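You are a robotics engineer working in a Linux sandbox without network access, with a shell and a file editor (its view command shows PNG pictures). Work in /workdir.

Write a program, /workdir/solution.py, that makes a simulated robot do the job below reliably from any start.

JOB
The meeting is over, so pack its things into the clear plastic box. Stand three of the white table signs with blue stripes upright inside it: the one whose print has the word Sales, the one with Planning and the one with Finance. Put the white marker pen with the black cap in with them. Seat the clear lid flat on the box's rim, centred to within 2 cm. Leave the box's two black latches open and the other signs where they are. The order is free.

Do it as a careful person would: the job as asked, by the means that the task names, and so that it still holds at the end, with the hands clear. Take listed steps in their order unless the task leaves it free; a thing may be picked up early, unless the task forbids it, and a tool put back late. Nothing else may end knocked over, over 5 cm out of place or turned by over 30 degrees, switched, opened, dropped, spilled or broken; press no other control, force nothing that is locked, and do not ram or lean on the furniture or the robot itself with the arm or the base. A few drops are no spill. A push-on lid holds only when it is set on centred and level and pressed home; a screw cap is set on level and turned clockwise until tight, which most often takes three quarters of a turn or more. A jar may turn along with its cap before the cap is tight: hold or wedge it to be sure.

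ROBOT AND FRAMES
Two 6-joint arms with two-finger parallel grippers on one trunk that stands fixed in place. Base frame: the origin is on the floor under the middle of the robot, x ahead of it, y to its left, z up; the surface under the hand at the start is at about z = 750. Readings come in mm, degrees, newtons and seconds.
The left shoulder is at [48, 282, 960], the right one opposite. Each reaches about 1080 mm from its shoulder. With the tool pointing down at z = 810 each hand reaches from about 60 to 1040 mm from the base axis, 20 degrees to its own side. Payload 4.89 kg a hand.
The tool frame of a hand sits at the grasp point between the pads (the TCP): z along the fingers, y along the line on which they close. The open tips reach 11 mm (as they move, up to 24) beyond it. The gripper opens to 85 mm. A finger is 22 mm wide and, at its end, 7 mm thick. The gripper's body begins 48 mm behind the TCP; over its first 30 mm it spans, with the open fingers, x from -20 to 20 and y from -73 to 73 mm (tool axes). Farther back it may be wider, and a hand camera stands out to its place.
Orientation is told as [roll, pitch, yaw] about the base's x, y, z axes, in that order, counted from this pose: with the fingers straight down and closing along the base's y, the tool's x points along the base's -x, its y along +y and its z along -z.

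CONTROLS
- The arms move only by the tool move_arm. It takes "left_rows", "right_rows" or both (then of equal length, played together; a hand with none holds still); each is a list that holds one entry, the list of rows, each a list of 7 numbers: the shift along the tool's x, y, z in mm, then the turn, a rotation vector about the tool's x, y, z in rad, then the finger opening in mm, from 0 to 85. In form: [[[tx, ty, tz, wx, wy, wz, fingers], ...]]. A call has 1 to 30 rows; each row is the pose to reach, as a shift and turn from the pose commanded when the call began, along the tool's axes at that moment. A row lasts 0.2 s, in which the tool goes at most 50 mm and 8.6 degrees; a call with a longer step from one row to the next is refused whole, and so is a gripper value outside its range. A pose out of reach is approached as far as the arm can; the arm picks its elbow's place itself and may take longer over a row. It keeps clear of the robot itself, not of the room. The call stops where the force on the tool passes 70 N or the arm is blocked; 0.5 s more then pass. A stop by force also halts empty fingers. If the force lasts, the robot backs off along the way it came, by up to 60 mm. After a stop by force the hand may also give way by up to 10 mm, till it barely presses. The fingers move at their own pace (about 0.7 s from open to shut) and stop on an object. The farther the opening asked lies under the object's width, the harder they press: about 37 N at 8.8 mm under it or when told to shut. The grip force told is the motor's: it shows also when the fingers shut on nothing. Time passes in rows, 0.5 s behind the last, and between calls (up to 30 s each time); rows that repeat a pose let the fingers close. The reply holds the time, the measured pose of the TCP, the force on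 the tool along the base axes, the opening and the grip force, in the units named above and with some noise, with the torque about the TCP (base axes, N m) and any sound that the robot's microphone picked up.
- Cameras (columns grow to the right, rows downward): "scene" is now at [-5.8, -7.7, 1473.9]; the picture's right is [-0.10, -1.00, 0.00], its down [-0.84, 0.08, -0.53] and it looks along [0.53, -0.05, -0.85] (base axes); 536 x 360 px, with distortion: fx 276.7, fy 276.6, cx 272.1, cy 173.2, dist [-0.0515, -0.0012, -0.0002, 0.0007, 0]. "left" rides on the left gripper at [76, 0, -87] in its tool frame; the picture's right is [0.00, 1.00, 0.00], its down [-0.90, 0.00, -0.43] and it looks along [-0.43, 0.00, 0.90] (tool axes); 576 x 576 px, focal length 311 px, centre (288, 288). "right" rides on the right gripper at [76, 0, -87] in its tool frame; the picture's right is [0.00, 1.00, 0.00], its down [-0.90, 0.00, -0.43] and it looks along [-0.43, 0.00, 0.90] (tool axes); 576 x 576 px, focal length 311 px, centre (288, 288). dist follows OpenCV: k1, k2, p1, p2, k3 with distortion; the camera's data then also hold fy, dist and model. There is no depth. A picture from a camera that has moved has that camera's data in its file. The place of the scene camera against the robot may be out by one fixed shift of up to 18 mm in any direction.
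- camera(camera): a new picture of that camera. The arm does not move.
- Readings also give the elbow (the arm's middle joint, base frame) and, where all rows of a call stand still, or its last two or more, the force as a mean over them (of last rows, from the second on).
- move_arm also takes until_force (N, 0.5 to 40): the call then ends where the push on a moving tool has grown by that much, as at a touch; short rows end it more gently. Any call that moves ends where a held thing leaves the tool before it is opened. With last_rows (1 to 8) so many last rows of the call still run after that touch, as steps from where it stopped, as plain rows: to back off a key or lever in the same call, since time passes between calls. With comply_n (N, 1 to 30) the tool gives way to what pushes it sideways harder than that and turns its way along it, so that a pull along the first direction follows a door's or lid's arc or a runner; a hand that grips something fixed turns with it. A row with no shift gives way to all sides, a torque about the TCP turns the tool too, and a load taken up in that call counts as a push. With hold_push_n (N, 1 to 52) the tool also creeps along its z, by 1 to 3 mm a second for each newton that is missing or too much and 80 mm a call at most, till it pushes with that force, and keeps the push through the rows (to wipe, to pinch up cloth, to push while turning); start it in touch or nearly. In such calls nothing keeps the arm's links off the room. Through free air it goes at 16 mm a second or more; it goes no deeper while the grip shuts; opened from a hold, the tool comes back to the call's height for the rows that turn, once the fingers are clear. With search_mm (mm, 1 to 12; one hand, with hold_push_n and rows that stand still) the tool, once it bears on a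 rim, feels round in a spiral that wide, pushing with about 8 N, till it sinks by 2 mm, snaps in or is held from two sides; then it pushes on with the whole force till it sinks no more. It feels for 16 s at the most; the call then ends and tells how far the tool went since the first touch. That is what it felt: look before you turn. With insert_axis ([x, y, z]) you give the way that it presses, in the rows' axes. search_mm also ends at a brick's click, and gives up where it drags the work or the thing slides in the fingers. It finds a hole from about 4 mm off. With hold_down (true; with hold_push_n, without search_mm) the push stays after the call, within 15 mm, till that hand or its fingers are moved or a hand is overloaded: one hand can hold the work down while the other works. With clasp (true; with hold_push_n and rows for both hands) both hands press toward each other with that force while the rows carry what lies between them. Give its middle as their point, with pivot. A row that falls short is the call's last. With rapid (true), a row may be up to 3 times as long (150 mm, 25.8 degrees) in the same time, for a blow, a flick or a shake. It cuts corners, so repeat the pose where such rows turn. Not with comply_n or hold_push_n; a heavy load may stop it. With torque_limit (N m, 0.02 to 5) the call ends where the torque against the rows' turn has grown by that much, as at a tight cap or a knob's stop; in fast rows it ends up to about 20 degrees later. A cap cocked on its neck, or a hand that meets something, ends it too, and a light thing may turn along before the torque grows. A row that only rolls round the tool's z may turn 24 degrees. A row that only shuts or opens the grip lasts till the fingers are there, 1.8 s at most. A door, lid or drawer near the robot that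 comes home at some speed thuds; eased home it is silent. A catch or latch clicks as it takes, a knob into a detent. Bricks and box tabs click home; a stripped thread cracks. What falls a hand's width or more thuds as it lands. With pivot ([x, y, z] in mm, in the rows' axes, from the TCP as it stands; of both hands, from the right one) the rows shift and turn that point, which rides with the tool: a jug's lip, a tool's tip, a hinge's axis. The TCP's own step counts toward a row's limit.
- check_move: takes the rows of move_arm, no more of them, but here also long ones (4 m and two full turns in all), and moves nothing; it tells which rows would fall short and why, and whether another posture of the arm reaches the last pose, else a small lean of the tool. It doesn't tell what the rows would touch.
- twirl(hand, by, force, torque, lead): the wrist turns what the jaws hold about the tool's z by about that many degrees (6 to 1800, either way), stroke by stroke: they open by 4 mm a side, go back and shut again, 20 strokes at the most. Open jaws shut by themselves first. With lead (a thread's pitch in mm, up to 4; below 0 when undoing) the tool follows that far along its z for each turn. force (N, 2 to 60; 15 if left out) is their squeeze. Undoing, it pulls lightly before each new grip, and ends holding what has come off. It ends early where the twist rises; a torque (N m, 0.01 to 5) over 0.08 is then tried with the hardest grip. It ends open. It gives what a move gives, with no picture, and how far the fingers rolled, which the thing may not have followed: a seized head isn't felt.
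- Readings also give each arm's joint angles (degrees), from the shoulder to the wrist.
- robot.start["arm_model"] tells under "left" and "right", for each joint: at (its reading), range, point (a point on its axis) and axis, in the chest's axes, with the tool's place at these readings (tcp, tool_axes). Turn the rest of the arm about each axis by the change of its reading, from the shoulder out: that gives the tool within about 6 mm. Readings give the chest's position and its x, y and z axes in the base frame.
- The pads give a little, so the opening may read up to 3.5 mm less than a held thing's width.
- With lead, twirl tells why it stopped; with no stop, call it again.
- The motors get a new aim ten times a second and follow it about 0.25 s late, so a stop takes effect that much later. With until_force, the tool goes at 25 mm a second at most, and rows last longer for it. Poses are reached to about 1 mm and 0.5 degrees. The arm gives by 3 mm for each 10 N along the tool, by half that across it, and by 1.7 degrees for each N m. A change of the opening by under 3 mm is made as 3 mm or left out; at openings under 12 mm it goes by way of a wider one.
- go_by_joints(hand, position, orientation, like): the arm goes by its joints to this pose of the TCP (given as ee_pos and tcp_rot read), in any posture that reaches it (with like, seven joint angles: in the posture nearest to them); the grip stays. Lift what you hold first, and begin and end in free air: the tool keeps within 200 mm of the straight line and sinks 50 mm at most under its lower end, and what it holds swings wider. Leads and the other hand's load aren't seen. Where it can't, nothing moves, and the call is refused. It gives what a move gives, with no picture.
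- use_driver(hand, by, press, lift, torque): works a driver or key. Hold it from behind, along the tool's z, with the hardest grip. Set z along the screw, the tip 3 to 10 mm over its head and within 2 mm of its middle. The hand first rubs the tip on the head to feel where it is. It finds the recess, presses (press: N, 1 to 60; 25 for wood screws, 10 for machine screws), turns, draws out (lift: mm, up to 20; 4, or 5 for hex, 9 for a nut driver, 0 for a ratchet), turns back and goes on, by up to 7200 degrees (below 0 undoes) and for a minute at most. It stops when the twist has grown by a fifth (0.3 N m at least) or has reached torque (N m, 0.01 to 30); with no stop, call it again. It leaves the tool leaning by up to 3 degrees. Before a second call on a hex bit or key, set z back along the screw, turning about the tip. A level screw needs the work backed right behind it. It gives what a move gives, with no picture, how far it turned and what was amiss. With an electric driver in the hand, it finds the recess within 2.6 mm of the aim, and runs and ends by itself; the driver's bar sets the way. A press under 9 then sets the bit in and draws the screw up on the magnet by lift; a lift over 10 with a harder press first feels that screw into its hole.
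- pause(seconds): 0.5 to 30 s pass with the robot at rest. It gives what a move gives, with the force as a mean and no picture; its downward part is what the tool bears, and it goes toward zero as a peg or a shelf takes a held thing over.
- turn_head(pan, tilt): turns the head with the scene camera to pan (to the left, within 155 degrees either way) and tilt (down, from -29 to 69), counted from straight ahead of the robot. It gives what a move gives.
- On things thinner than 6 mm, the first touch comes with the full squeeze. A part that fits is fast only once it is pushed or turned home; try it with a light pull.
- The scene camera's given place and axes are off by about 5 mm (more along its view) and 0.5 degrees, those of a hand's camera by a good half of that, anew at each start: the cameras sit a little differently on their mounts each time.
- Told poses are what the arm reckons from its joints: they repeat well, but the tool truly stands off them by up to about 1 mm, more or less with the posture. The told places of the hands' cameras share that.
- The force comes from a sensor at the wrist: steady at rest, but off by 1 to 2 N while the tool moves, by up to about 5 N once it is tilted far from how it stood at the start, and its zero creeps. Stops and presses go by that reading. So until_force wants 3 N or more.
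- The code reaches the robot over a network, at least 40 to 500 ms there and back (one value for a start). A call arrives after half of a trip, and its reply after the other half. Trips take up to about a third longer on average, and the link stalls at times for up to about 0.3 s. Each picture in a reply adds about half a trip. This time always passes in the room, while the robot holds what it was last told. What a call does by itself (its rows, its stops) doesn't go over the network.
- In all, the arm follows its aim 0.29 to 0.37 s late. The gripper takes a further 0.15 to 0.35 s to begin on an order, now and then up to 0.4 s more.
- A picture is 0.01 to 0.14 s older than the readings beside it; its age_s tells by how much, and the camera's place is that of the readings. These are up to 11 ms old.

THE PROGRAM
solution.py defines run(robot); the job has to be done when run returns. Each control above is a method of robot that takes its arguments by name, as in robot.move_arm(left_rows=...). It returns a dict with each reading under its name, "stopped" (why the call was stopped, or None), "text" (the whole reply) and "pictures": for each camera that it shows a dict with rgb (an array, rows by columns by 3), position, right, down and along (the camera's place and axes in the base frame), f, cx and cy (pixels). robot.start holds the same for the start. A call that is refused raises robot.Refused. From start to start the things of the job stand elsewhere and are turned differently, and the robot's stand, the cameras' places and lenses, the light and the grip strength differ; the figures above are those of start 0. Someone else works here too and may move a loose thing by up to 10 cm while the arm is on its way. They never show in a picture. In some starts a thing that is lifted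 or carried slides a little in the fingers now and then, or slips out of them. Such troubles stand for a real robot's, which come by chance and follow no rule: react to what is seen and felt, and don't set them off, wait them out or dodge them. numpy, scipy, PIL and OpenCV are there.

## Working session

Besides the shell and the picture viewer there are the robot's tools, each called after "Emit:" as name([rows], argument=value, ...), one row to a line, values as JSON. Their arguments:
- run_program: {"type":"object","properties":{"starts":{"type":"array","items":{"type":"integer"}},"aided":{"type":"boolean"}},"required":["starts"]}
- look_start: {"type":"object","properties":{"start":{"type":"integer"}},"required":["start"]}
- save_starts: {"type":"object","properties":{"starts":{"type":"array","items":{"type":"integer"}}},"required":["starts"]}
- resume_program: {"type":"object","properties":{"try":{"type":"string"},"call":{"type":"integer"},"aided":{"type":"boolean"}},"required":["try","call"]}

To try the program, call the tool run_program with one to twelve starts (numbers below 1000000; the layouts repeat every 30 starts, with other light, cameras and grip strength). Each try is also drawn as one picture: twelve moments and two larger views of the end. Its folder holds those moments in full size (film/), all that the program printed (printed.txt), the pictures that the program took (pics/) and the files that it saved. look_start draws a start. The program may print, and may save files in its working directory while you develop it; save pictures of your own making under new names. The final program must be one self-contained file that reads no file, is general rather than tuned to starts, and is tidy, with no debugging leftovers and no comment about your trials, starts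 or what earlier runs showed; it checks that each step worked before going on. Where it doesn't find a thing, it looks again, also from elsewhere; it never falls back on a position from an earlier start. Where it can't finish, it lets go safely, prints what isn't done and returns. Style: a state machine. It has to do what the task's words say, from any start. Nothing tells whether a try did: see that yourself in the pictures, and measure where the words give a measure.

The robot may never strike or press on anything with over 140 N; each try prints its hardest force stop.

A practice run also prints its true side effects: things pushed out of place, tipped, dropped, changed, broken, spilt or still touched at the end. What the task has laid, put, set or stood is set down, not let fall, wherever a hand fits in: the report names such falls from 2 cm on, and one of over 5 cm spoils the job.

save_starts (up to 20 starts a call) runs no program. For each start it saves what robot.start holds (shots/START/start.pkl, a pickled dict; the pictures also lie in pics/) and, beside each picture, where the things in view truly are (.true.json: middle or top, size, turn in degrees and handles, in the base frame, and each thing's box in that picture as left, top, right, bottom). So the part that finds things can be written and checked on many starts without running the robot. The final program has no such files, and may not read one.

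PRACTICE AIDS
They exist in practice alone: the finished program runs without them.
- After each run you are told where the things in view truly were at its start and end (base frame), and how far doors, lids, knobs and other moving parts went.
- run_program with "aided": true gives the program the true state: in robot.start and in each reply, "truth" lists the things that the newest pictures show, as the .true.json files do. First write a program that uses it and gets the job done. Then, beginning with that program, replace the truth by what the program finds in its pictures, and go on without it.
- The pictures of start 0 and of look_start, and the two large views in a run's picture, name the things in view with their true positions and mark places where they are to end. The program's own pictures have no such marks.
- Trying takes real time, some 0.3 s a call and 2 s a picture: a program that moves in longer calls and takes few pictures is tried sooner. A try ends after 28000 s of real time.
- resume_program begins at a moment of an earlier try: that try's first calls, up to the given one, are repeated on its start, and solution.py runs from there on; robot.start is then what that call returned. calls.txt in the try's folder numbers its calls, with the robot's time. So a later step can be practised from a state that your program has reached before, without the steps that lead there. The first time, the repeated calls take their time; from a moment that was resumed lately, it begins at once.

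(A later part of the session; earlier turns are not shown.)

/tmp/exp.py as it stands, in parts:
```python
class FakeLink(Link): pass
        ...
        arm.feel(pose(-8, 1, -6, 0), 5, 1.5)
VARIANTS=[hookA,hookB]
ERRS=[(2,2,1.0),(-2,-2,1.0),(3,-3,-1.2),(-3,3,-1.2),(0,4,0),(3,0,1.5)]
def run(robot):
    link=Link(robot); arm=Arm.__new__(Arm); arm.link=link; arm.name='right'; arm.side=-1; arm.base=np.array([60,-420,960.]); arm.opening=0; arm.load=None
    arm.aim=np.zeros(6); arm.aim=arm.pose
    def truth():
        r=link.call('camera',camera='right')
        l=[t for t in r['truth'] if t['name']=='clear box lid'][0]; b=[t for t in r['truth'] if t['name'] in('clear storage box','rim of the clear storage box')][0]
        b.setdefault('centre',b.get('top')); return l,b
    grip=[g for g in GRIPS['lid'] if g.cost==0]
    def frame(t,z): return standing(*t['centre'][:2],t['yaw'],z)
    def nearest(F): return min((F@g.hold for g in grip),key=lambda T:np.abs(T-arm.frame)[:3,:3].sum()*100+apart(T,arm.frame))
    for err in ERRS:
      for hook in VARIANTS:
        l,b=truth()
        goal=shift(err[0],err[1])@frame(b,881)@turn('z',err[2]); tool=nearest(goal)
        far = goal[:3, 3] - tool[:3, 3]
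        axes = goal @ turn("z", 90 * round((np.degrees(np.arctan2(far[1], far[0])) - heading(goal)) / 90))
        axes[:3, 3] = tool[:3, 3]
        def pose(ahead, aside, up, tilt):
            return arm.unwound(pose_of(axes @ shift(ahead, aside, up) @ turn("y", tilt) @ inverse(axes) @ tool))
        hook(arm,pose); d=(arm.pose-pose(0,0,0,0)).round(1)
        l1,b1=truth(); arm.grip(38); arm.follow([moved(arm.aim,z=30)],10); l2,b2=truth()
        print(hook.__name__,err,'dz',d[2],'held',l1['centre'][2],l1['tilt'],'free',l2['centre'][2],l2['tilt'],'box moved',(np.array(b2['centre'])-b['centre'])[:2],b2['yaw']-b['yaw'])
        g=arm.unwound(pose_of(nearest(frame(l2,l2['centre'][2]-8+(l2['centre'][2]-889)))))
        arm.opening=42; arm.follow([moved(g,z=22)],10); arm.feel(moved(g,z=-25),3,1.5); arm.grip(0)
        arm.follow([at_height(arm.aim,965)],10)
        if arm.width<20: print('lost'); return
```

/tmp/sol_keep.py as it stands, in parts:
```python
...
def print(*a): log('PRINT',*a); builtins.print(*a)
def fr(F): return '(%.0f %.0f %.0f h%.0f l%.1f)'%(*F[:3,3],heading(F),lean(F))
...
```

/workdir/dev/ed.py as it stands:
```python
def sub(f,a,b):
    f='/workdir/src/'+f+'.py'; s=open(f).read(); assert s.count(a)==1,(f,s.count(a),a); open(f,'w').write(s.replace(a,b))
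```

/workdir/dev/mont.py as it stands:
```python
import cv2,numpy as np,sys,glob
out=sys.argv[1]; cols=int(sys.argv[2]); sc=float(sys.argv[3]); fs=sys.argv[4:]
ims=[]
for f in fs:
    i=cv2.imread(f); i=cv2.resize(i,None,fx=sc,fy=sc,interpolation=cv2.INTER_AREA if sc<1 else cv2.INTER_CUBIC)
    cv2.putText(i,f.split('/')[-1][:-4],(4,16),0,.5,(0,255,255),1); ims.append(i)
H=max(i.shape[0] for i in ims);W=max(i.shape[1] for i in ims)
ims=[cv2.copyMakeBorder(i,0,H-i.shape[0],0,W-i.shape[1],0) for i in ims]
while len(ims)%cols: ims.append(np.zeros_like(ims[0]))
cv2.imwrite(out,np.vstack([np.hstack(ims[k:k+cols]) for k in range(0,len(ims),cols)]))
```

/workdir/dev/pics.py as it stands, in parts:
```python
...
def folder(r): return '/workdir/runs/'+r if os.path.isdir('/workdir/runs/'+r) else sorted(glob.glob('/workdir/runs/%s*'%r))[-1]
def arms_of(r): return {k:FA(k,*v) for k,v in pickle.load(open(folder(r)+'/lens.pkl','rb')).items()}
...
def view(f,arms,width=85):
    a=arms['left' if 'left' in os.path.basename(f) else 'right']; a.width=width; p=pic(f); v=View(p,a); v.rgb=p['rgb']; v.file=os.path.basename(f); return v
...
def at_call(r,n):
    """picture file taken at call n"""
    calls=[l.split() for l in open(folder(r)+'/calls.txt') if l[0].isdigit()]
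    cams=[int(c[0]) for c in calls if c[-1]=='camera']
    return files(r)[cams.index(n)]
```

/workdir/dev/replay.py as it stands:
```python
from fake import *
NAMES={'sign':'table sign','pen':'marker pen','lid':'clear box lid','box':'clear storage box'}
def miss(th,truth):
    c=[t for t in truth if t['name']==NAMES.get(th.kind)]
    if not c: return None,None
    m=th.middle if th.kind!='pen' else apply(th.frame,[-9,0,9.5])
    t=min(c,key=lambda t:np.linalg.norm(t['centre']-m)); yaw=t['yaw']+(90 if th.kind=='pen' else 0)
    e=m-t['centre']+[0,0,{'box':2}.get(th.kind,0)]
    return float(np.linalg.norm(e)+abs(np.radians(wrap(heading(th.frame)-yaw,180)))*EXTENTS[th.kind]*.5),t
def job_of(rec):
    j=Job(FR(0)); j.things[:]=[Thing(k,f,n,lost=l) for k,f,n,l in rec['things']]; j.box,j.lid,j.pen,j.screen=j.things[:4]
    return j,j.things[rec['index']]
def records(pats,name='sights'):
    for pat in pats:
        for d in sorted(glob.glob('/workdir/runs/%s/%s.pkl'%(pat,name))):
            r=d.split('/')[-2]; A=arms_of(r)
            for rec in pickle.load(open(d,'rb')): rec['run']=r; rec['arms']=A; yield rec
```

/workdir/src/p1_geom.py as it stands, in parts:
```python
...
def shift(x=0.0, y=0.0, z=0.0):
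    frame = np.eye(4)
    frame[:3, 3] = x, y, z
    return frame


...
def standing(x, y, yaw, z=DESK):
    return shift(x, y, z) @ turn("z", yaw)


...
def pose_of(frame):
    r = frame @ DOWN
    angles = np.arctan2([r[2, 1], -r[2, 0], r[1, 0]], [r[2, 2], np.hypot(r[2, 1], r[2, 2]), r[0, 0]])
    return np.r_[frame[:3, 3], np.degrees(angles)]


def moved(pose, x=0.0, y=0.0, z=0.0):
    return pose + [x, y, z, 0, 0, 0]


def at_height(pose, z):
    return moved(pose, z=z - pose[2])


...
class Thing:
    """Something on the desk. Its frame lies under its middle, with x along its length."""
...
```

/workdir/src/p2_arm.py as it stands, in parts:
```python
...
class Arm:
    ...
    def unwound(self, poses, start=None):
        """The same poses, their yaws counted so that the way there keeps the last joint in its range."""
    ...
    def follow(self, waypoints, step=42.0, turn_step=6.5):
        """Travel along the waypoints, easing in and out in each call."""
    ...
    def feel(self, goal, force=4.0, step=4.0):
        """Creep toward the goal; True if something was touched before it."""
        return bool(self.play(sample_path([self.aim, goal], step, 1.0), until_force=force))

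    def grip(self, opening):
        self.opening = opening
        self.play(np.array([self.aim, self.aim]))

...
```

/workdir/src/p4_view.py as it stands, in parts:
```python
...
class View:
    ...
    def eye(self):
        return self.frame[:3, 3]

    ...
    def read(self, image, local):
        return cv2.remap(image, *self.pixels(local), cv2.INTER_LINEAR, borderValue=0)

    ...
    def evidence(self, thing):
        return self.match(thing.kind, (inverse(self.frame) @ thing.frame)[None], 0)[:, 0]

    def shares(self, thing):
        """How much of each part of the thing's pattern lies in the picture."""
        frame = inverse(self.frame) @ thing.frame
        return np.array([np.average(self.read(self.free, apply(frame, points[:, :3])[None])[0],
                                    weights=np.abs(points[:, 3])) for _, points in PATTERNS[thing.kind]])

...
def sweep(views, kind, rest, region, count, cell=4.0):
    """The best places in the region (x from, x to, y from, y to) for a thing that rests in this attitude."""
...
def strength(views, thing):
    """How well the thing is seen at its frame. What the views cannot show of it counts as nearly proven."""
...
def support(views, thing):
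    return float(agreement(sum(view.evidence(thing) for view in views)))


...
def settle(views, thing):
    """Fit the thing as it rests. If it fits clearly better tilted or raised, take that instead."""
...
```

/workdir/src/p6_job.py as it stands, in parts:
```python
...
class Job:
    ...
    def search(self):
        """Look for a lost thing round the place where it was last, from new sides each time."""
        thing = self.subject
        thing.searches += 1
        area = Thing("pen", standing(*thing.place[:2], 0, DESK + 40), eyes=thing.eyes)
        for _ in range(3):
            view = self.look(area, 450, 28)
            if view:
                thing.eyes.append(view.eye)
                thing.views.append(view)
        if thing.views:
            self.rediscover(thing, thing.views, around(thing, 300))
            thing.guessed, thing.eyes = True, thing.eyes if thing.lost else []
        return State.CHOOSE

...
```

Emit:
resume_program(try="027_start21", call=186, aided=true)

```text
start 21: the program crashed; ended at 583 s after 128 calls; force stops 0; side effects: none; picture: runs/030_start21/film.png
truly, at the start (base frame, mm): table sign middle [806.0, -266.0, 804.0], turned 89.0 degrees; storage box top [549.0, 214.0, 754.0], turned -91.0 degrees; table sign middle [581.0, -584.0, 804.0], turned -124.0 degrees; table sign middle [334.0, 64.0, 804.0], turned 77.0 degrees; marker pen middle [508.0, 480.0, 759.0], turned -90.0 degrees; clear box lid middle [453.0, -279.0, 758.0], turned 8.0 degrees; rim of the clear storage box top [549.0, 214.0, 881.0], turned -91.0 degrees; clear storage box middle [549.0, 214.0, 822.0], turned -91.0 degrees; right latch of the clear box middle [545.0, 6.0, 860.0], turned to 158.0 degrees (shut 0.0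, open 158.0); left latch of the clear box middle [553.0, 422.0, 860.0], turned to 158.0 degrees (shut 0.0, open 158.0)
truly, at the end (base frame, mm): table sign middle [529.0, 249.0, 808.0], turned 90.0 degrees; storage box top [526.0, 210.0, 754.0], turned -90.0 degrees; table sign middle [463.0, 246.0, 808.0], turned -90.0 degrees; table sign middle [593.0, 244.0, 808.0], turned 90.0 degrees; marker pen middle [519.0, 118.0, 764.0], turned -89.0 degrees; clear box lid middle [530.0, 209.0, 896.0], turned 90.0 degrees; rim of the clear storage box top [526.0, 210.0, 881.0], turned -90.0 degrees; clear storage box middle [526.0, 210.0, 822.0], turned -90.0 degrees; black marker pen cap middle [465.0, 117.0, 763.0], turned -89.0 degrees; right latch of the clear box middle [526.0, 2.0, 860.0], turned to 158.0 degrees (shut 0.0, open 158.0); left latch of the clear box middle [526.0, 418.0, 860.0], turned to 158.0 degrees (shut 0.0, open 158.0); table sign middle [650.0, 650.0, 804.0], turned -76.0 degrees
truly, parts that move: right latch of the clear box turns from 0 (shut) to 158 (open) degrees: 158 at the start, 158 to 158 on the way, 158 at the end; left latch of the clear box turns from 0 (shut) to 158 (open) degrees: 158 at the start, 158 to 158 on the way, 158 at the end
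hookA (2, 2, 1.0) dz 11.2 held 898.0 2 free 896.0 2 box moved [-1.  1.] 0.0
hookB (2, 2, 1.0) dz -2.5 held 889.0 0 free 889.0 0 box moved [-6.  1.] 1.0
hookA (-2, -2, 1.0) dz -2.8 held 889.0 0 free 889.0 0 box moved [-3. -4.] 1.0
hookB (-2, -2, 1.0) dz -2.7 held 889.0 0 free 889.0 0 box moved [-11.  -1.] 1.0
hookA (3, -3, -1.2) dz -2.8 held 889.0 0 free 889.0 0 box moved [ 2. -2.] 0.0
hookB (3, -3, -1.2) dz -2.7 held 889.0 0 free 889.0 0 box moved [-5. -3.] -1.0
hookA (-3, 3, -1.2) dz -2.9 held 889.0 0 free 889.0 0 box moved [-5.  4.] -1.0
Traceback (most recent call last):
  File "solution.py", line 1206, in run
    arm.follow([at_height(arm.aim,965)],10)
    ~~~~~~~~~~^^^^^^^^^^^^^^^^^^^^^^^^^^^^^
  File "solution.py", line 472, in follow
    raise Setback(f"the {self.name} arm stopped on its way: {stopped}")
<run_path>.Setback: the right arm stopped on its way: stopped in row 8 (right hand): the held thing left the tool; the commanded pose is now the measured one
```

```bash
cd /workdir && python - <<'EOF'
s=open('/tmp/exp.py').read()
s=s.replace("VARIANTS=[hookA,hookB]","VARIANTS=[hookB]")
s=s.replace("ERRS=[(2,2,1.0),(-2,-2,1.0),(3,-3,-1.2),(-3,3,-1.2),(0,4,0),(3,0,1.5)]","ERRS=[(3,0,1.5),(4,3,-1.5),(0,5,0),(-4,-3,-1.5),(5,-4,1),(2,4,1.8),(0,-6,0),(-5,2,1)]")
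s=s[:s.index("        g=arm.unwound(pose_of(nearest(frame(l2")]+'''        for _ in range(3):
            l2,b2=truth()
            g=arm.unwound(pose_of(nearest(frame(l2,l2['centre'][2]-8+(l2['centre'][2]-889)))))
            arm.opening=42; arm.follow([moved(g,z=22)],10); arm.feel(moved(g,z=-25),3,1.5); arm.grip(0)
            try: arm.follow([at_height(arm.aim,965)],10); break
            except Setback: print('slip'); arm.grip(42)
        if arm.width<20: print('lost'); return
'''
open('/tmp/exp.py','w').write(s)
EOF
cat src/p1_geom.py src/p2_arm.py src/p4_view.py src/p3_plan.py /tmp/exp.py > solution.py
```

```text
(no output)
```

Emit:
resume_program(try="027_start21", call=186, aided=true)

```text
start 21: the program ran to its end; ended at 620 s after 159 calls; force stops 0; side effects: storage box was pushed out of place; storage box lid is still touched; picture: runs/031_start21/film.png
truly, at the start (base frame, mm): table sign middle [806.0, -266.0, 804.0], turned 89.0 degrees; storage box top [549.0, 214.0, 754.0], turned -91.0 degrees; table sign middle [581.0, -584.0, 804.0], turned -124.0 degrees; table sign middle [334.0, 64.0, 804.0], turned 77.0 degrees; marker pen middle [508.0, 480.0, 759.0], turned -90.0 degrees; clear box lid middle [453.0, -279.0, 758.0], turned 8.0 degrees; rim of the clear storage box top [549.0, 214.0, 881.0], turned -91.0 degrees; clear storage box middle [549.0, 214.0, 822.0], turned -91.0 degrees; right latch of the clear box middle [545.0, 6.0, 860.0], turned to 158.0 degrees (shut 0.0, open 158.0); left latch of the clear box middle [553.0, 422.0, 860.0], turned to 158.0 degrees (shut 0.0, open 158.0)
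truly, at the end (base frame, mm): table sign middle [497.0, 261.0, 808.0], turned 88.0 degrees; storage box top [492.0, 222.0, 754.0], turned -91.0 degrees; table sign middle [429.0, 259.0, 808.0], turned -92.0 degrees; table sign middle [560.0, 254.0, 808.0], turned 88.0 degrees; marker pen middle [483.0, 130.0, 764.0], turned -90.0 degrees; clear box lid middle [495.0, 222.0, 946.0], turned 89.0 degrees; rim of the clear storage box top [492.0, 222.0, 881.0], turned -91.0 degrees; clear storage box middle [492.0, 222.0, 822.0], turned -91.0 degrees; black marker pen cap middle [430.0, 131.0, 763.0], turned -90.0 degrees; right latch of the clear box middle [487.0, 14.0, 860.0], turned to 158.0 degrees (shut 0.0, open 158.0); left latch of the clear box middle [497.0, 430.0, 860.0], turned to 158.0 degrees (shut 0.0, open 158.0); table sign middle [650.0, 650.0, 804.0], turned -76.0 degrees
truly, parts that move: right latch of the clear box turns from 0 (shut) to 158 (open) degrees: 158 at the start, 158 to 158 on the way, 158 at the end; left latch of the clear box turns from 0 (shut) to 158 (open) degrees: 158 at the start, 158 to 158 on the way, 158 at the end
hookB (3, 0, 1.5) dz 3.9 held 897.0 3 free 889.0 0 box moved [-4.  2.] 1.0
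hookB (4, 3, -1.5) dz -2.5 held 890.0 0 free 889.0 0 box moved [-3.  4.] -2.0
hookB (0, 5, 0) dz -2.7 held 889.0 0 free 889.0 0 box moved [-9.  4.] 0.0
hookB (-4, -3, -1.5) dz -2.6 held 889.0 0 free 889.0 0 box moved [-12.  -1.] -2.0
hookB (5, -4, 1) dz -2.7 held 890.0 0 free 889.0 0 box moved [-4. -2.] 1.0
hookB (2, 4, 1.8) dz 7.3 held 896.0 2 free 889.0 0 box moved [-7.  2.] 1.0
hookB (0, -6, 0) dz -2.8 held 889.0 0 free 889.0 0 box moved [-8. -4.] 0.0
hookB (-5, 2, 1) dz -2.6 held 890.0 0 free 889.0 0 box moved [-14.   3.] 1.0
```

```bash
cd /workdir && cat > /tmp/e1.py <<'EOF'
from ed import sub
sub('p6_job','''        """Drop the far skirt of the lid over the rim, draw it back against it, and lower the near side."""''','''        """Work the far skirt of the lid down over the rim, draw the box square with it, and lower the near side."""''')
sub('p6_job','''        arm.feel(pose(5, 0, 18, 5), 6)
        for ahead, aside in ((5, 5), (5, -5), (5, 0), (-4, 0), (-1, 0)):
            arm.feel(pose(ahead, aside, 18, 5), 8, 3)
        if not arm.feel(pose(0, 0, 2, 0.5), 6, 2):
            arm.feel(pose(0, 0, -6, 0), 5, 1.5)
''','''        arm.feel(pose(5, 0, 20, 5), 6)
        for ahead, aside, tilt in ((5, 5, 5.3), (4, -5, 5.6), (3, 3, 6), (0, 1, 6), (-10, 1, 6), (-8, 1, 5.5)):
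            arm.feel(pose(ahead, aside, 20, tilt), 12, 3)
        if not arm.feel(pose(-8, 1, 2, 1), 6, 2):
            arm.feel(pose(-8, 1, -6, 0), 5, 1.5)
''')
EOF
./py /tmp/e1.py; cat > /tmp/t6.py <<'EOF'
from replay import *
r='027_start25'; A=arms_of(r)
calls=[l.split() for l in open(folder(r)+'/calls.txt') if l[0].isdigit()]
cams=[int(c[0]) for c in calls if c[-1]=='camera']
ns=[n for n in cams if 248<n<=257]; print(ns)
fs=[at_call(r,n) for n in ns]; V=[view(f,A) for f in fs]
true=Thing('lid',standing(584,122,91,881))
for v in V: print(v.file,v.eye.round(),v.evidence(true),v.shares(true))
print('strength',strength(V,true),support(V,true))
reg=(584-300,584+300,122-300,122+300)
for z in (750,881,890):
    c=sweep(V,'lid',shift(z=z),reg,3)
    for t in c:
        a=fr(t.frame); s0=support(V,t); settle(V,t); print(z,a,round(s0,2),'->',fr(t.frame),round(support(V,t),2),round(strength(V,t),2))
os.system('python dev/mont.py /tmp/m.png 3 0.8 '+' '.join(fs))
EOF
./py /tmp/t6.py
```

```text
[251, 254, 257]
293_left.png [ 654.  -47. 1210.] [0.42] [0.97]
296_left.png [ 675.  341. 1180.] [0.22] [0.96]
299_left.png [ 417.   52. 1209.] [0.53] [0.94]
strength 0.41034222530022824 1.1769542238495057
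750 (572 110 750 h90 l0.0) 0.4 -> (568 110 748 h91 l1.9) 0.62 0.21
750 (544 110 750 h90 l0.0) 0.59 -> (546 110 750 h91 l0.0) 0.68 0.23
750 (596 110 750 h90 l0.0) 0.42 -> (592 110 747 h91 l2.4) 0.6 0.21
881 (584 122 881 h92 l0.0) 0.83 -> (583 121 881 h91 l0.0) 1.45 0.51
881 (560 142 881 h90 l0.0) 0.41 -> (560 143 876 h91 l1.4) 0.68 0.24
881 (560 122 881 h90 l0.0) 0.52 -> (561 121 881 h91 l0.0) 0.81 0.29
890 (644 174 890 h0 l0.0) 0.29 -> (641 169 897 h1 l0.8) 0.49 0.17
890 (688 130 890 h90 l0.0) 0.34 -> (691 131 884 h91 l2.6) 0.47 0.18
890 (612 174 890 h0 l0.0) 0.27 -> (615 169 890 h1 l2.5) 0.42 0.14
```

View /tmp/m.png

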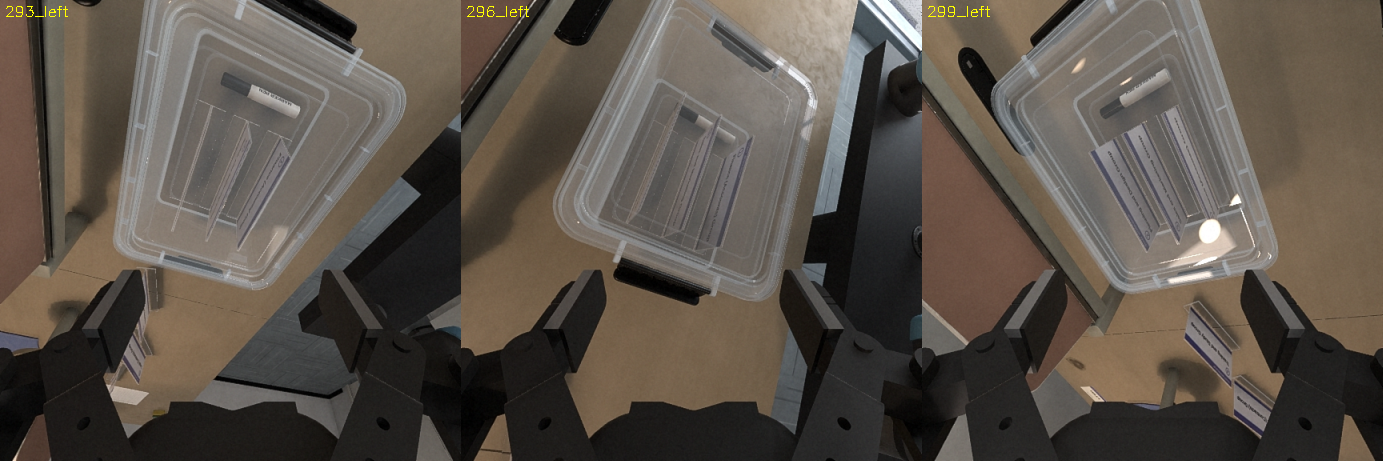

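```bash
cd /workdir && wc -l src/*.py && cat build.sh && cat src/p1_geom.py src/p2_arm.py
```

```text
  285 src/p1_geom.py
  198 src/p2_arm.py
  304 src/p3_plan.py
  376 src/p4_view.py
   79 src/p5_read.py
  474 src/p6_job.py
 1716 total
#!/bin/bash
cd /workdir
cat src/p1_geom.py src/p2_arm.py src/p4_view.py src/p5_read.py src/p3_plan.py src/p6_job.py "$@" > solution.py
python -c "import solution"
"""Pack three named table signs and a marker pen into the clear box and seat its lid.

Lengths are in mm and angles in degrees, in the robot's base frame. A pose is
[x, y, z, roll, pitch, yaw] of a hand; a frame is a 4 x 4 matrix.
"""
import copy
import enum
import functools
import itertools
from dataclasses import dataclass, field

import cv2
import numpy as np
from scipy import fft, ndimage, optimize, spatial
from scipy.spatial.transform import Rotation

# ---------------------------------------------------------------- sizes of the things

DESK = 750.0

SIGN_HALF, SIGN_FOOT, SIGN_TOP = 100.0, 25.0, 107.0
PEN_HALF, PEN_RADIUS = 67.0, 9.5
BOX_FLOOR, BOX_RIM = 4.0, 140.0
FLOOR_HALF, MOUTH_HALF, RIM_HALF = (154.0, 109.0), (175.0, 130.0), (194.0, 149.0)
LID_HALF, LID_TOP, LID_PANEL = (197.0, 152.0), 16.0, 6.0
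RIDGE_WIDTH = 29.0
LID_SEAT = 131.0
SIGN_LYING = 103.0

# The desk's fittings, in the frame of its pink screen: x along the screen, y toward the robot.
SCREEN_LOW, SCREEN_TOP = 147.0, 328.0
SHELF_PLACE, SHELF_RADIUS, SHELF_TOP = (-507.0, -16.0), 100.0, 155.0
DESK_LOW, DESK_HIGH = (-760.0, 0.0), (700.0, 585.0)

# ---------------------------------------------------------------- frames and solids

DOWN = np.diag([-1.0, 1.0, -1.0, 1.0])


def shift(x=0.0, y=0.0, z=0.0):
    frame = np.eye(4)
    frame[:3, 3] = x, y, z
    return frame


def turn(axis, degrees):
    frame = np.eye(4)
    i, j = {"x": (1, 2), "y": (2, 0), "z": (0, 1)}[axis]
    c, s = np.cos(np.radians(degrees)), np.sin(np.radians(degrees))
    frame[i, i], frame[i, j], frame[j, i], frame[j, j] = c, -s, s, c
    return frame


def standing(x, y, yaw, z=DESK):
    return shift(x, y, z) @ turn("z", yaw)


def tipped(degrees):
    """A sign tipped over the edge of its foot that it then leans toward."""
    edge = -np.sign(degrees) * SIGN_FOOT
    return shift(y=edge) @ turn("x", degrees) @ shift(y=-edge)


def inverse(frame):
    return np.linalg.inv(frame)


def apply(frame, points):
    return np.asarray(points, float) @ frame[:3, :3].T + frame[:3, 3]


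def heading(frame):
    return float(np.degrees(np.arctan2(frame[1, 0], frame[0, 0])))


def lean(frame):
    return float(np.degrees(np.arccos(np.clip(frame[2, 2], -1, 1))))


def wrap(angle, period=360.0):
    return (angle + period / 2) % period - period / 2


def apart(a, b):
    """Level distance between the origins of two frames."""
    return float(np.linalg.norm(a[:2, 3] - b[:2, 3]))


def frames_of(poses):
    poses = np.asarray(poses, float)
    flat = poses.reshape(-1, 6)
    frames = np.tile(np.eye(4), (len(flat), 1, 1))
    frames[:, :3, :3] = Rotation.from_euler("xyz", flat[:, 3:], degrees=True).as_matrix()
    frames[:, :3, 3] = flat[:, :3]
    return (frames @ DOWN).reshape(poses.shape[:-1] + (4, 4))


def pose_of(frame):
    r = frame @ DOWN
    angles = np.arctan2([r[2, 1], -r[2, 0], r[1, 0]], [r[2, 2], np.hypot(r[2, 1], r[2, 2]), r[0, 0]])
    return np.r_[frame[:3, 3], np.degrees(angles)]


def moved(pose, x=0.0, y=0.0, z=0.0):
    return pose + [x, y, z, 0, 0, 0]


def at_height(pose, z):
    return moved(pose, z=z - pose[2])


def backed(pose, distance):
    """The pose drawn back along its fingers."""
    return moved(pose, *(-distance * frames_of(pose)[:3, 2]))


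def sample_path(poses, step, turn_step):
    """Poses along straight legs, the first given one left out."""
    out = []
    for a, b in zip(poses[:-1], poses[1:]):
        count = max(np.linalg.norm(b[:3] - a[:3]) / step, np.linalg.norm(b[3:] - a[3:]) / turn_step, 1)
        out.append(np.linspace(a, b, int(np.ceil(count)) + 1)[1:])
    return np.concatenate(out)


def about(waypoints, pivot):
    """The way from the first waypoint on, bent so that this point of the tool's frame goes straight."""
    waypoints = np.array(waypoints)
    waypoints[:, :3] += frames_of(waypoints)[:, :3, :3] @ pivot
    poses = sample_path(waypoints, np.inf, 15)
    poses[:, :3] -= frames_of(poses)[:, :3, :3] @ pivot
    return list(poses)


def outline_distance(x, y, half_x, half_y, corner):
    """Signed distance from a rectangle with round corners."""
    dx, dy = np.abs(x) - half_x + corner, np.abs(y) - half_y + corner
    return np.hypot(np.maximum(dx, 0), np.maximum(dy, 0)) + np.minimum(np.maximum(dx, dy), 0) - corner


def extrude(level, z, low, high):
    """Signed distance from a prism, given that from its cross-section."""
    upright = np.maximum(low - z, z - high)
    return np.hypot(np.maximum(level, 0), np.maximum(upright, 0)) + np.minimum(np.maximum(level, upright), 0)


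def block(p, half_x, half_y, low, high, corner=0.0):
    return extrude(outline_distance(p[:, 0], p[:, 1], half_x, half_y, corner), p[:, 2], low, high)


def sign_solid(p):
    return np.minimum(block(p, SIGN_HALF, 2.5, 0, SIGN_TOP), block(p, SIGN_HALF, SIGN_FOOT, 0, 4))


def pen_solid(p):
    return block(p, PEN_HALF, PEN_RADIUS + 1, 0, 2 * PEN_RADIUS + 2)


def lid_solid(p):
    edge = outline_distance(p[:, 0], p[:, 1], *LID_HALF, 35)
    ridge = np.abs(edge + RIDGE_WIDTH / 2) - RIDGE_WIDTH / 2
    return np.minimum(extrude(edge, p[:, 2], 0, LID_PANEL), extrude(ridge, p[:, 2], 0, LID_TOP))


def box_solid(p):
    x, y, z = p.T
    flare = (MOUTH_HALF[0] - FLOOR_HALF[0]) * np.clip(z / 110, 0, 1)
    wall = outline_distance(x, y, FLOOR_HALF[0] + flare, FLOOR_HALF[1] + flare, 12 + flare)
    mouth = outline_distance(x, y, *MOUTH_HALF, 30)
    rim = outline_distance(x, y, *RIM_HALF, 35)
    latch = outline_distance(np.abs(x) - 204, y, 18, 62, 4)
    lugs = outline_distance(np.abs(x) - 195, y, 12, 70, 2)
    return np.minimum.reduce([
        extrude(np.abs(wall - 2) - 2, z, 0, BOX_RIM),
        extrude(np.maximum(rim, -mouth), z, BOX_RIM - 14, BOX_RIM),
        extrude(latch, z, 88, 128),
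        extrude(lugs, z, 115, BOX_RIM + 5)])


def screen_solid(p):
    return np.minimum.reduce([
        block(p + [0, 13, 0], 410, 13, SCREEN_LOW - 12, SCREEN_TOP + 4),
        block(p + [80, 11, 0], 530, 21, SCREEN_LOW - 48, SCREEN_LOW - 6),
        block(p + [-428, 11, 0], 22, 21, 0, SCREEN_LOW),
        block(p + [575, 11, 0], 22, 21, 0, SCREEN_LOW)])


def shelf_solid(p):
    """The disc with the small things on it, and the tall canister at its back."""
    disc = np.hypot(p[:, 0], p[:, 1]) - SHELF_RADIUS
    canister = np.hypot(p[:, 0] + 7, p[:, 1] + 50) - 48
    return np.minimum(extrude(disc, p[:, 2], SHELF_TOP - 18, SHELF_TOP + 28),
                      extrude(canister, p[:, 2], SHELF_TOP, SHELF_TOP + 135))


def stand_solid(p):
    """The robot's own platform and the post of its head."""
    return np.minimum(block(p, 150, 600, -100, 50), block(p, 50, 50, 0, 800, 50))


def lattice(xs, ys, zs, radius):
    return np.array([(x, y, z, radius) for x in xs for y in ys for z in zs], float)


def round_rectangle(half_x, half_y, corner, spacing):
    """Points along a rectangle with round corners, and their outward normals."""
    points, normals = [], []
    for k in range(4):
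        long, short = (half_x, half_y) if k % 2 else (half_y, half_x)
        count = int(round(2 * (long - corner) / spacing))
        side = (np.arange(count) + 0.5) / count * 2 * (long - corner) - (long - corner)
        count = max(1, int(round(corner * np.pi / 2 / spacing)))
        angle = (np.arange(count) + 0.5) / count * np.pi / 2
        arc = np.c_[np.cos(angle), np.sin(angle)]
        quarter = turn("z", 90 * k)[:2, :2].T
        points += [np.c_[np.full(len(side), short), side] @ quarter,
                   (arc * corner + [short - corner, long - corner]) @ quarter]
        normals += [np.tile([1.0, 0.0], (len(side), 1)) @ quarter, arc @ quarter]
    return np.concatenate(points), np.concatenate(normals)


def _lid_balls():
    edge = round_rectangle(LID_HALF[0] - 8, LID_HALF[1] - 8, 28, 12)[0]
    return np.r_[np.c_[edge, np.full((len(edge), 2), 8.0)],
                 lattice(np.linspace(-160, 160, 11), np.linspace(-115, 115, 9), [8], 6)]


SOLIDS = {"sign": sign_solid, "pen": pen_solid, "lid": lid_solid, "box": box_solid,
          "screen": screen_solid, "shelf": shelf_solid, "stand": stand_solid}
EXTENTS = {"sign": 150, "pen": 75, "lid": 250, "box": 290, "screen": 700, "shelf": 320, "stand": 810}
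HEIGHTS = {"sign": SIGN_TOP, "pen": 2 * PEN_RADIUS, "lid": LID_TOP, "box": BOX_RIM,
           "screen": SCREEN_LOW + SCREEN_TOP, "shelf": SHELF_TOP, "hand": 0}
_SIGN_STEPS = np.linspace(2 - SIGN_HALF, SIGN_HALF - 2, 15)
BALLS = {
    "sign": np.r_[lattice(_SIGN_STEPS, [0], np.linspace(15, SIGN_TOP - 2, 6), 2),
                  lattice(_SIGN_STEPS, [2 - SIGN_FOOT, 0, SIGN_FOOT - 2], [2], 2)],
    "pen": lattice(np.linspace(9 - PEN_HALF, PEN_HALF - 9, 13), [0], [PEN_RADIUS], PEN_RADIUS),
    "lid": _lid_balls(),
    "box": lattice([-RIM_HALF[0], RIM_HALF[0]], [-RIM_HALF[1], RIM_HALF[1]], [BOX_RIM], 0)}


@dataclass(eq=False)
class Thing:
    """Something on the desk. Its frame lies under its middle, with x along its length."""
    kind: str
    frame: np.ndarray
    name: str = ""
    sure: bool = False       # a close look has confirmed the frame
    lost: bool = False       # it has to be searched for
    placed: bool = False     # it was set down by a hand, not dropped
    guessed: bool = False    # its frame comes from a search and needs a close look at once
    rechecked: bool = False  # an approach was already broken off to look at it again
    tries: int = 0
    searches: int = 0
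    mistakes: list = field(default_factory=list)  # where it was supposed to be, but was not
    eyes: list = field(default_factory=list)      # places from which it was looked for in vain
    views: list = field(default_factory=list)     # pictures of it since it last moved
    misses: list = field(default_factory=list)    # grasp poses that did not work

    @property
    def place(self):
        return self.frame[:3, 3]

    @property
    def middle(self):
        return apply(self.frame, [0, 0, HEIGHTS[self.kind] / 2])

    @property
    def face(self):
        """The normal of the side by which it is recognised."""
        return self.frame[:3, 1 if self.kind == "sign" else 2]

    @property
    def lowest(self):
        return float((self.points()[:, 2] - BALLS[self.kind][:, 3]).min())

    def points(self):
        return apply(self.frame, BALLS[self.kind][:, :3])

    def distance(self, points):
        local = apply(inverse(self.frame), points)
        distance = np.linalg.norm(local, axis=1) - EXTENTS[self.kind]
        near = distance < 100
        distance[near] = SOLIDS[self.kind](local[near])
        return distance

# ---------------------------------------------------------------- arms

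TOOL_LENGTH, WRIST_LINK, WRIST_OFFSET, UPPER_ARM, FOREARM = 242.0, 100.0, 134.0, 425.0, 392.0
UPPER_OFFSET, LINK_RADIUS, WRIST_LIMIT = 138.0, 56.0, 168.0
OPEN = 85.0
ROWS_PER_CALL = 30


class Setback(Exception):
    """A step did not go as it should."""


def tip_reach(opening):
    """How far the fingertips stand beyond the grasp point."""
    return float(np.sqrt(57.15 ** 2 - (opening / 2 - 4.9) ** 2) - 32.7)


def finger_balls(opening):
    half, tip = opening / 2, tip_reach(opening)
    return np.r_[lattice([-7, 0, 7], [-half - 4, half + 4], tip - np.array([4, 12, 20, 28, 36]), 4),
                 lattice([-5, 5], [-half - 8, half + 8], tip - np.array([20, 30]), 6)]


def hand_balls(opening, camera):
    """Balls that fill the gripper behind its pads, in the tool frame."""
    half, tip = opening / 2, tip_reach(opening)
    joint = np.array([half + 18, tip - 46])
    knuckle = np.array([np.interp(opening, [0, 30, 85], [53, 58, 64]),
                        np.interp(opening, [0, 30, 85], [-57, -62, -80])])
    links = np.r_[np.linspace(joint, knuckle, 6), np.linspace(knuckle, [30, -88], 4)[1:]]
    ring = [(27 * np.cos(a), 27 * np.sin(a), -108, 12) for a in np.arange(12) * np.pi / 6]
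    return np.r_[[(x, side * y, z, 9) for y, z in links for x in (-9, 9) for side in (-1, 1)],
                 lattice([0], [-22, 0, 22], [-67, -88], 20), ring,
                 lattice([0], [0], np.arange(-135, -230, -22), 41),
                 lattice([-41], [0], [-90, -105], 21),
                 [(*(camera + [8, 0, -10]), 22), (55, 0, -110, 11)]]


def camera_frame(picture):
    frame = np.eye(4)
    frame[:3] = np.c_[picture["right"], picture["down"], picture["along"], picture["position"]]
    return frame


class Link:
    """The robot, with its newest readings."""

    def __init__(self, robot):
        self.robot = robot
        self.last = dict(robot.start)

    def call(self, control, **arguments):
        try:
            reply = getattr(self.robot, control)(**arguments)
        except self.robot.Refused as refusal:
            raise Setback(f"{control} was refused: {refusal}") from refusal
        self.last.update(reply)
        return reply


class Arm:
    """One arm: what it reads, where its links lie at a pose, and its moves."""

    def __init__(self, link, name):
        self.link, self.name = link, name
        self.side = 1 if name == "left" else -1
        start = link.last
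        self.base = np.array(start["arm_model"][name]["point"][0]) + start["chest position"]
        self.park = np.array([400.0, self.side * 560, 1150, 0, 0, 0])
        self.opening = OPEN
        self.aim = self.park
        self.aim = self.pose
        self.mount = inverse(self.frame) @ camera_frame(start["pictures"][name])
        self.lens_steps, self.lens_error = np.zeros(6), np.eye(4)
        self.load, self.load_width = None, 0.0

    @property
    def pose(self):
        pose = np.r_[self.link.last[self.name + "_ee_pos"], self.link.last[self.name + "_tcp_rot"]]
        pose[5] = self.aim[5] + wrap(pose[5] - self.aim[5])
        return pose

    @property
    def frame(self):
        return frames_of(self.pose)

    @property
    def width(self):
        return float(self.link.last[self.name + "_gripper_width"])

    @property
    def arrived(self):
        error = self.pose - self.aim
        return np.linalg.norm(error[:3]) < 10 and np.linalg.norm(error[3:]) < 5

    @property
    def holding(self):
        return self.load is not None and self.width > 0.4 * self.load_width

    def links(self, frames):
        """For these tool frames: points along the lower and the upper arm, whether in reach, and the last joint."""
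        axis = frames[:, :3, 2]
        wrist = frames[:, :3, 3] - TOOL_LENGTH * axis
        out = wrist - self.base
        radius = np.maximum(np.hypot(out[:, 0], out[:, 1]), WRIST_OFFSET + 1)
        swing = np.arctan2(out[:, 1], out[:, 0]) + self.side * np.arcsin(WRIST_OFFSET / radius)
        ahead = np.c_[np.cos(swing), np.sin(swing), np.zeros(len(swing))]
        across = np.c_[-ahead[:, 1], ahead[:, 0], ahead[:, 2]]
        link = np.cross(axis, across)
        bend = np.linalg.norm(link, axis=1)
        link /= np.maximum(bend, 1e-6)[:, None]
        knee = wrist - WRIST_LINK * link
        far, high = ((knee - self.base) * ahead).sum(1), knee[:, 2] - self.base[2]
        span = np.hypot(far, high)
        slope = np.arctan2(high, far) + np.arccos(np.clip(
            (UPPER_ARM ** 2 + span ** 2 - FOREARM ** 2) / (2 * UPPER_ARM * span), -1, 1))
        elbow = self.base + UPPER_ARM * (np.cos(slope)[:, None] * ahead + np.sin(slope)[:, None] * [0, 0, 1])
        end = knee + self.side * WRIST_OFFSET * across
        tool_x = frames[:, :3, 0]
        twist = np.degrees(np.arctan2((np.cross(link, tool_x) * axis).sum(1), -(link * tool_x).sum(1)))
        reached = ((span < UPPER_ARM + FOREARM - 12) & (span > 150) & (far > 60) & (bend > 0.55)
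                   & (np.abs(twist) < WRIST_LIMIT))
        lower = [wrist, wrist - 25 * axis, (wrist + knee) / 2, knee, knee - 25 * link, (knee + end) / 2, end]
        lower += [end + (elbow - end) * part for part in np.linspace(0.14, 1, 7)]
        shoulder = self.base - self.side * UPPER_OFFSET * across
        upper = [(shoulder + self.base) / 2] + [shoulder + (elbow - self.base) * part for part in np.linspace(0, 1, 8)]
        return np.stack(lower, 1), np.stack(upper, 1), reached, twist

    def parked_body(self):
        """Points that fill the parked hand and arm, each to about the radius of a link."""
        frame = frames_of(self.park)
        lower, upper, _, _ = self.links(frame[None])
        return np.r_[apply(frame, [(0, 0, z) for z in (-25, -70, -130, -190)] + [(55, 0, -95)]), lower[0], upper[0]]

    def unwound(self, poses, start=None):
        """The same poses, their yaws counted so that the way there keeps the last joint in its range."""
        both = np.vstack([self.aim if start is None else start, poses])
        bearings = np.degrees(np.arctan2(both[:, 1] - self.base[1], both[:, 0] - self.base[0]))
        twists = self.links(frames_of(both))[3]
        yaws = both[0, 5] + wrap(bearings - bearings[0]) + twists - twists[0]
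        both[:, 5] = yaws + wrap(both[:, 5] - yaws)
        return both[1:].reshape(np.shape(poses))

    def rows(self, poses):
        steps = inverse(frames_of(self.aim)) @ frames_of(poses)
        rows = np.c_[steps[:, :3, 3], Rotation.from_matrix(steps[:, :3, :3]).as_rotvec(),
                     np.full(len(poses), self.opening)]
        return {self.name + "_rows": [rows.tolist()]}

    def reaches(self, waypoints):
        """Whether the robot itself says that it can go this way, as far as one call can describe it."""
        poses = sample_path([self.aim, *waypoints], 150, 40)[:ROWS_PER_CALL]
        poses = poses[np.logical_and.accumulate(np.abs(poses[:, 5] - self.aim[5]) < 150)]
        return "every row is in reach" in self.link.call("check_move", **self.rows(poses))["text"]

    def play(self, poses, **options):
        """Go through the poses, one a row. Returns why the arm stopped early, if it did."""
        for first in range(0, len(poses), ROWS_PER_CALL):
            part = poses[first:first + ROWS_PER_CALL]
            stopped = self.link.call("move_arm", **self.rows(part), **options)["stopped"]
            nearest = np.linalg.norm(np.c_[part[:, :3] - self.pose[:3], wrap(part[:, 3:] - self.pose[3:])], axis=1)
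            self.aim = part[np.argmin(nearest) if stopped else -1].copy()
            if not stopped and not self.arrived:
                self.link.call("pause", seconds=1)
            short = not stopped and not self.arrived
            if stopped or short:
                self.aim = self.pose
            if self.load is not None and not self.holding:
                raise Setback(f"the {self.load.name} slipped out of the fingers")
            if short:
                raise Setback(f"the {self.name} arm did not reach its pose")
            if stopped:
                return stopped
        return None

    def follow(self, waypoints, step=42.0, turn_step=6.5):
        """Travel along the waypoints, easing in and out in each call."""
        poses = sample_path([self.aim, *waypoints], step / 4, turn_step / 4)
        for part in np.array_split(poses, 1 + len(poses) // (3 * ROWS_PER_CALL)):
            picks, index = [], -1
            while index < len(part) - 1:
                index += min(4, len(picks) + 1, (len(part) - index) // 2)
                picks.append(index)
            stopped = self.play(part[picks])
            if stopped:
                raise Setback(f"the {self.name} arm stopped on its way: {stopped}")

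    def feel(self, goal, force=4.0, step=4.0):
        """Creep toward the goal; True if something was touched before it."""
        return bool(self.play(sample_path([self.aim, goal], step, 1.0), until_force=force))

    def grip(self, opening):
        self.opening = opening
        self.play(np.array([self.aim, self.aim]))

    def picture(self):
        return self.link.call("camera", camera=self.name)["pictures"][self.name]
```

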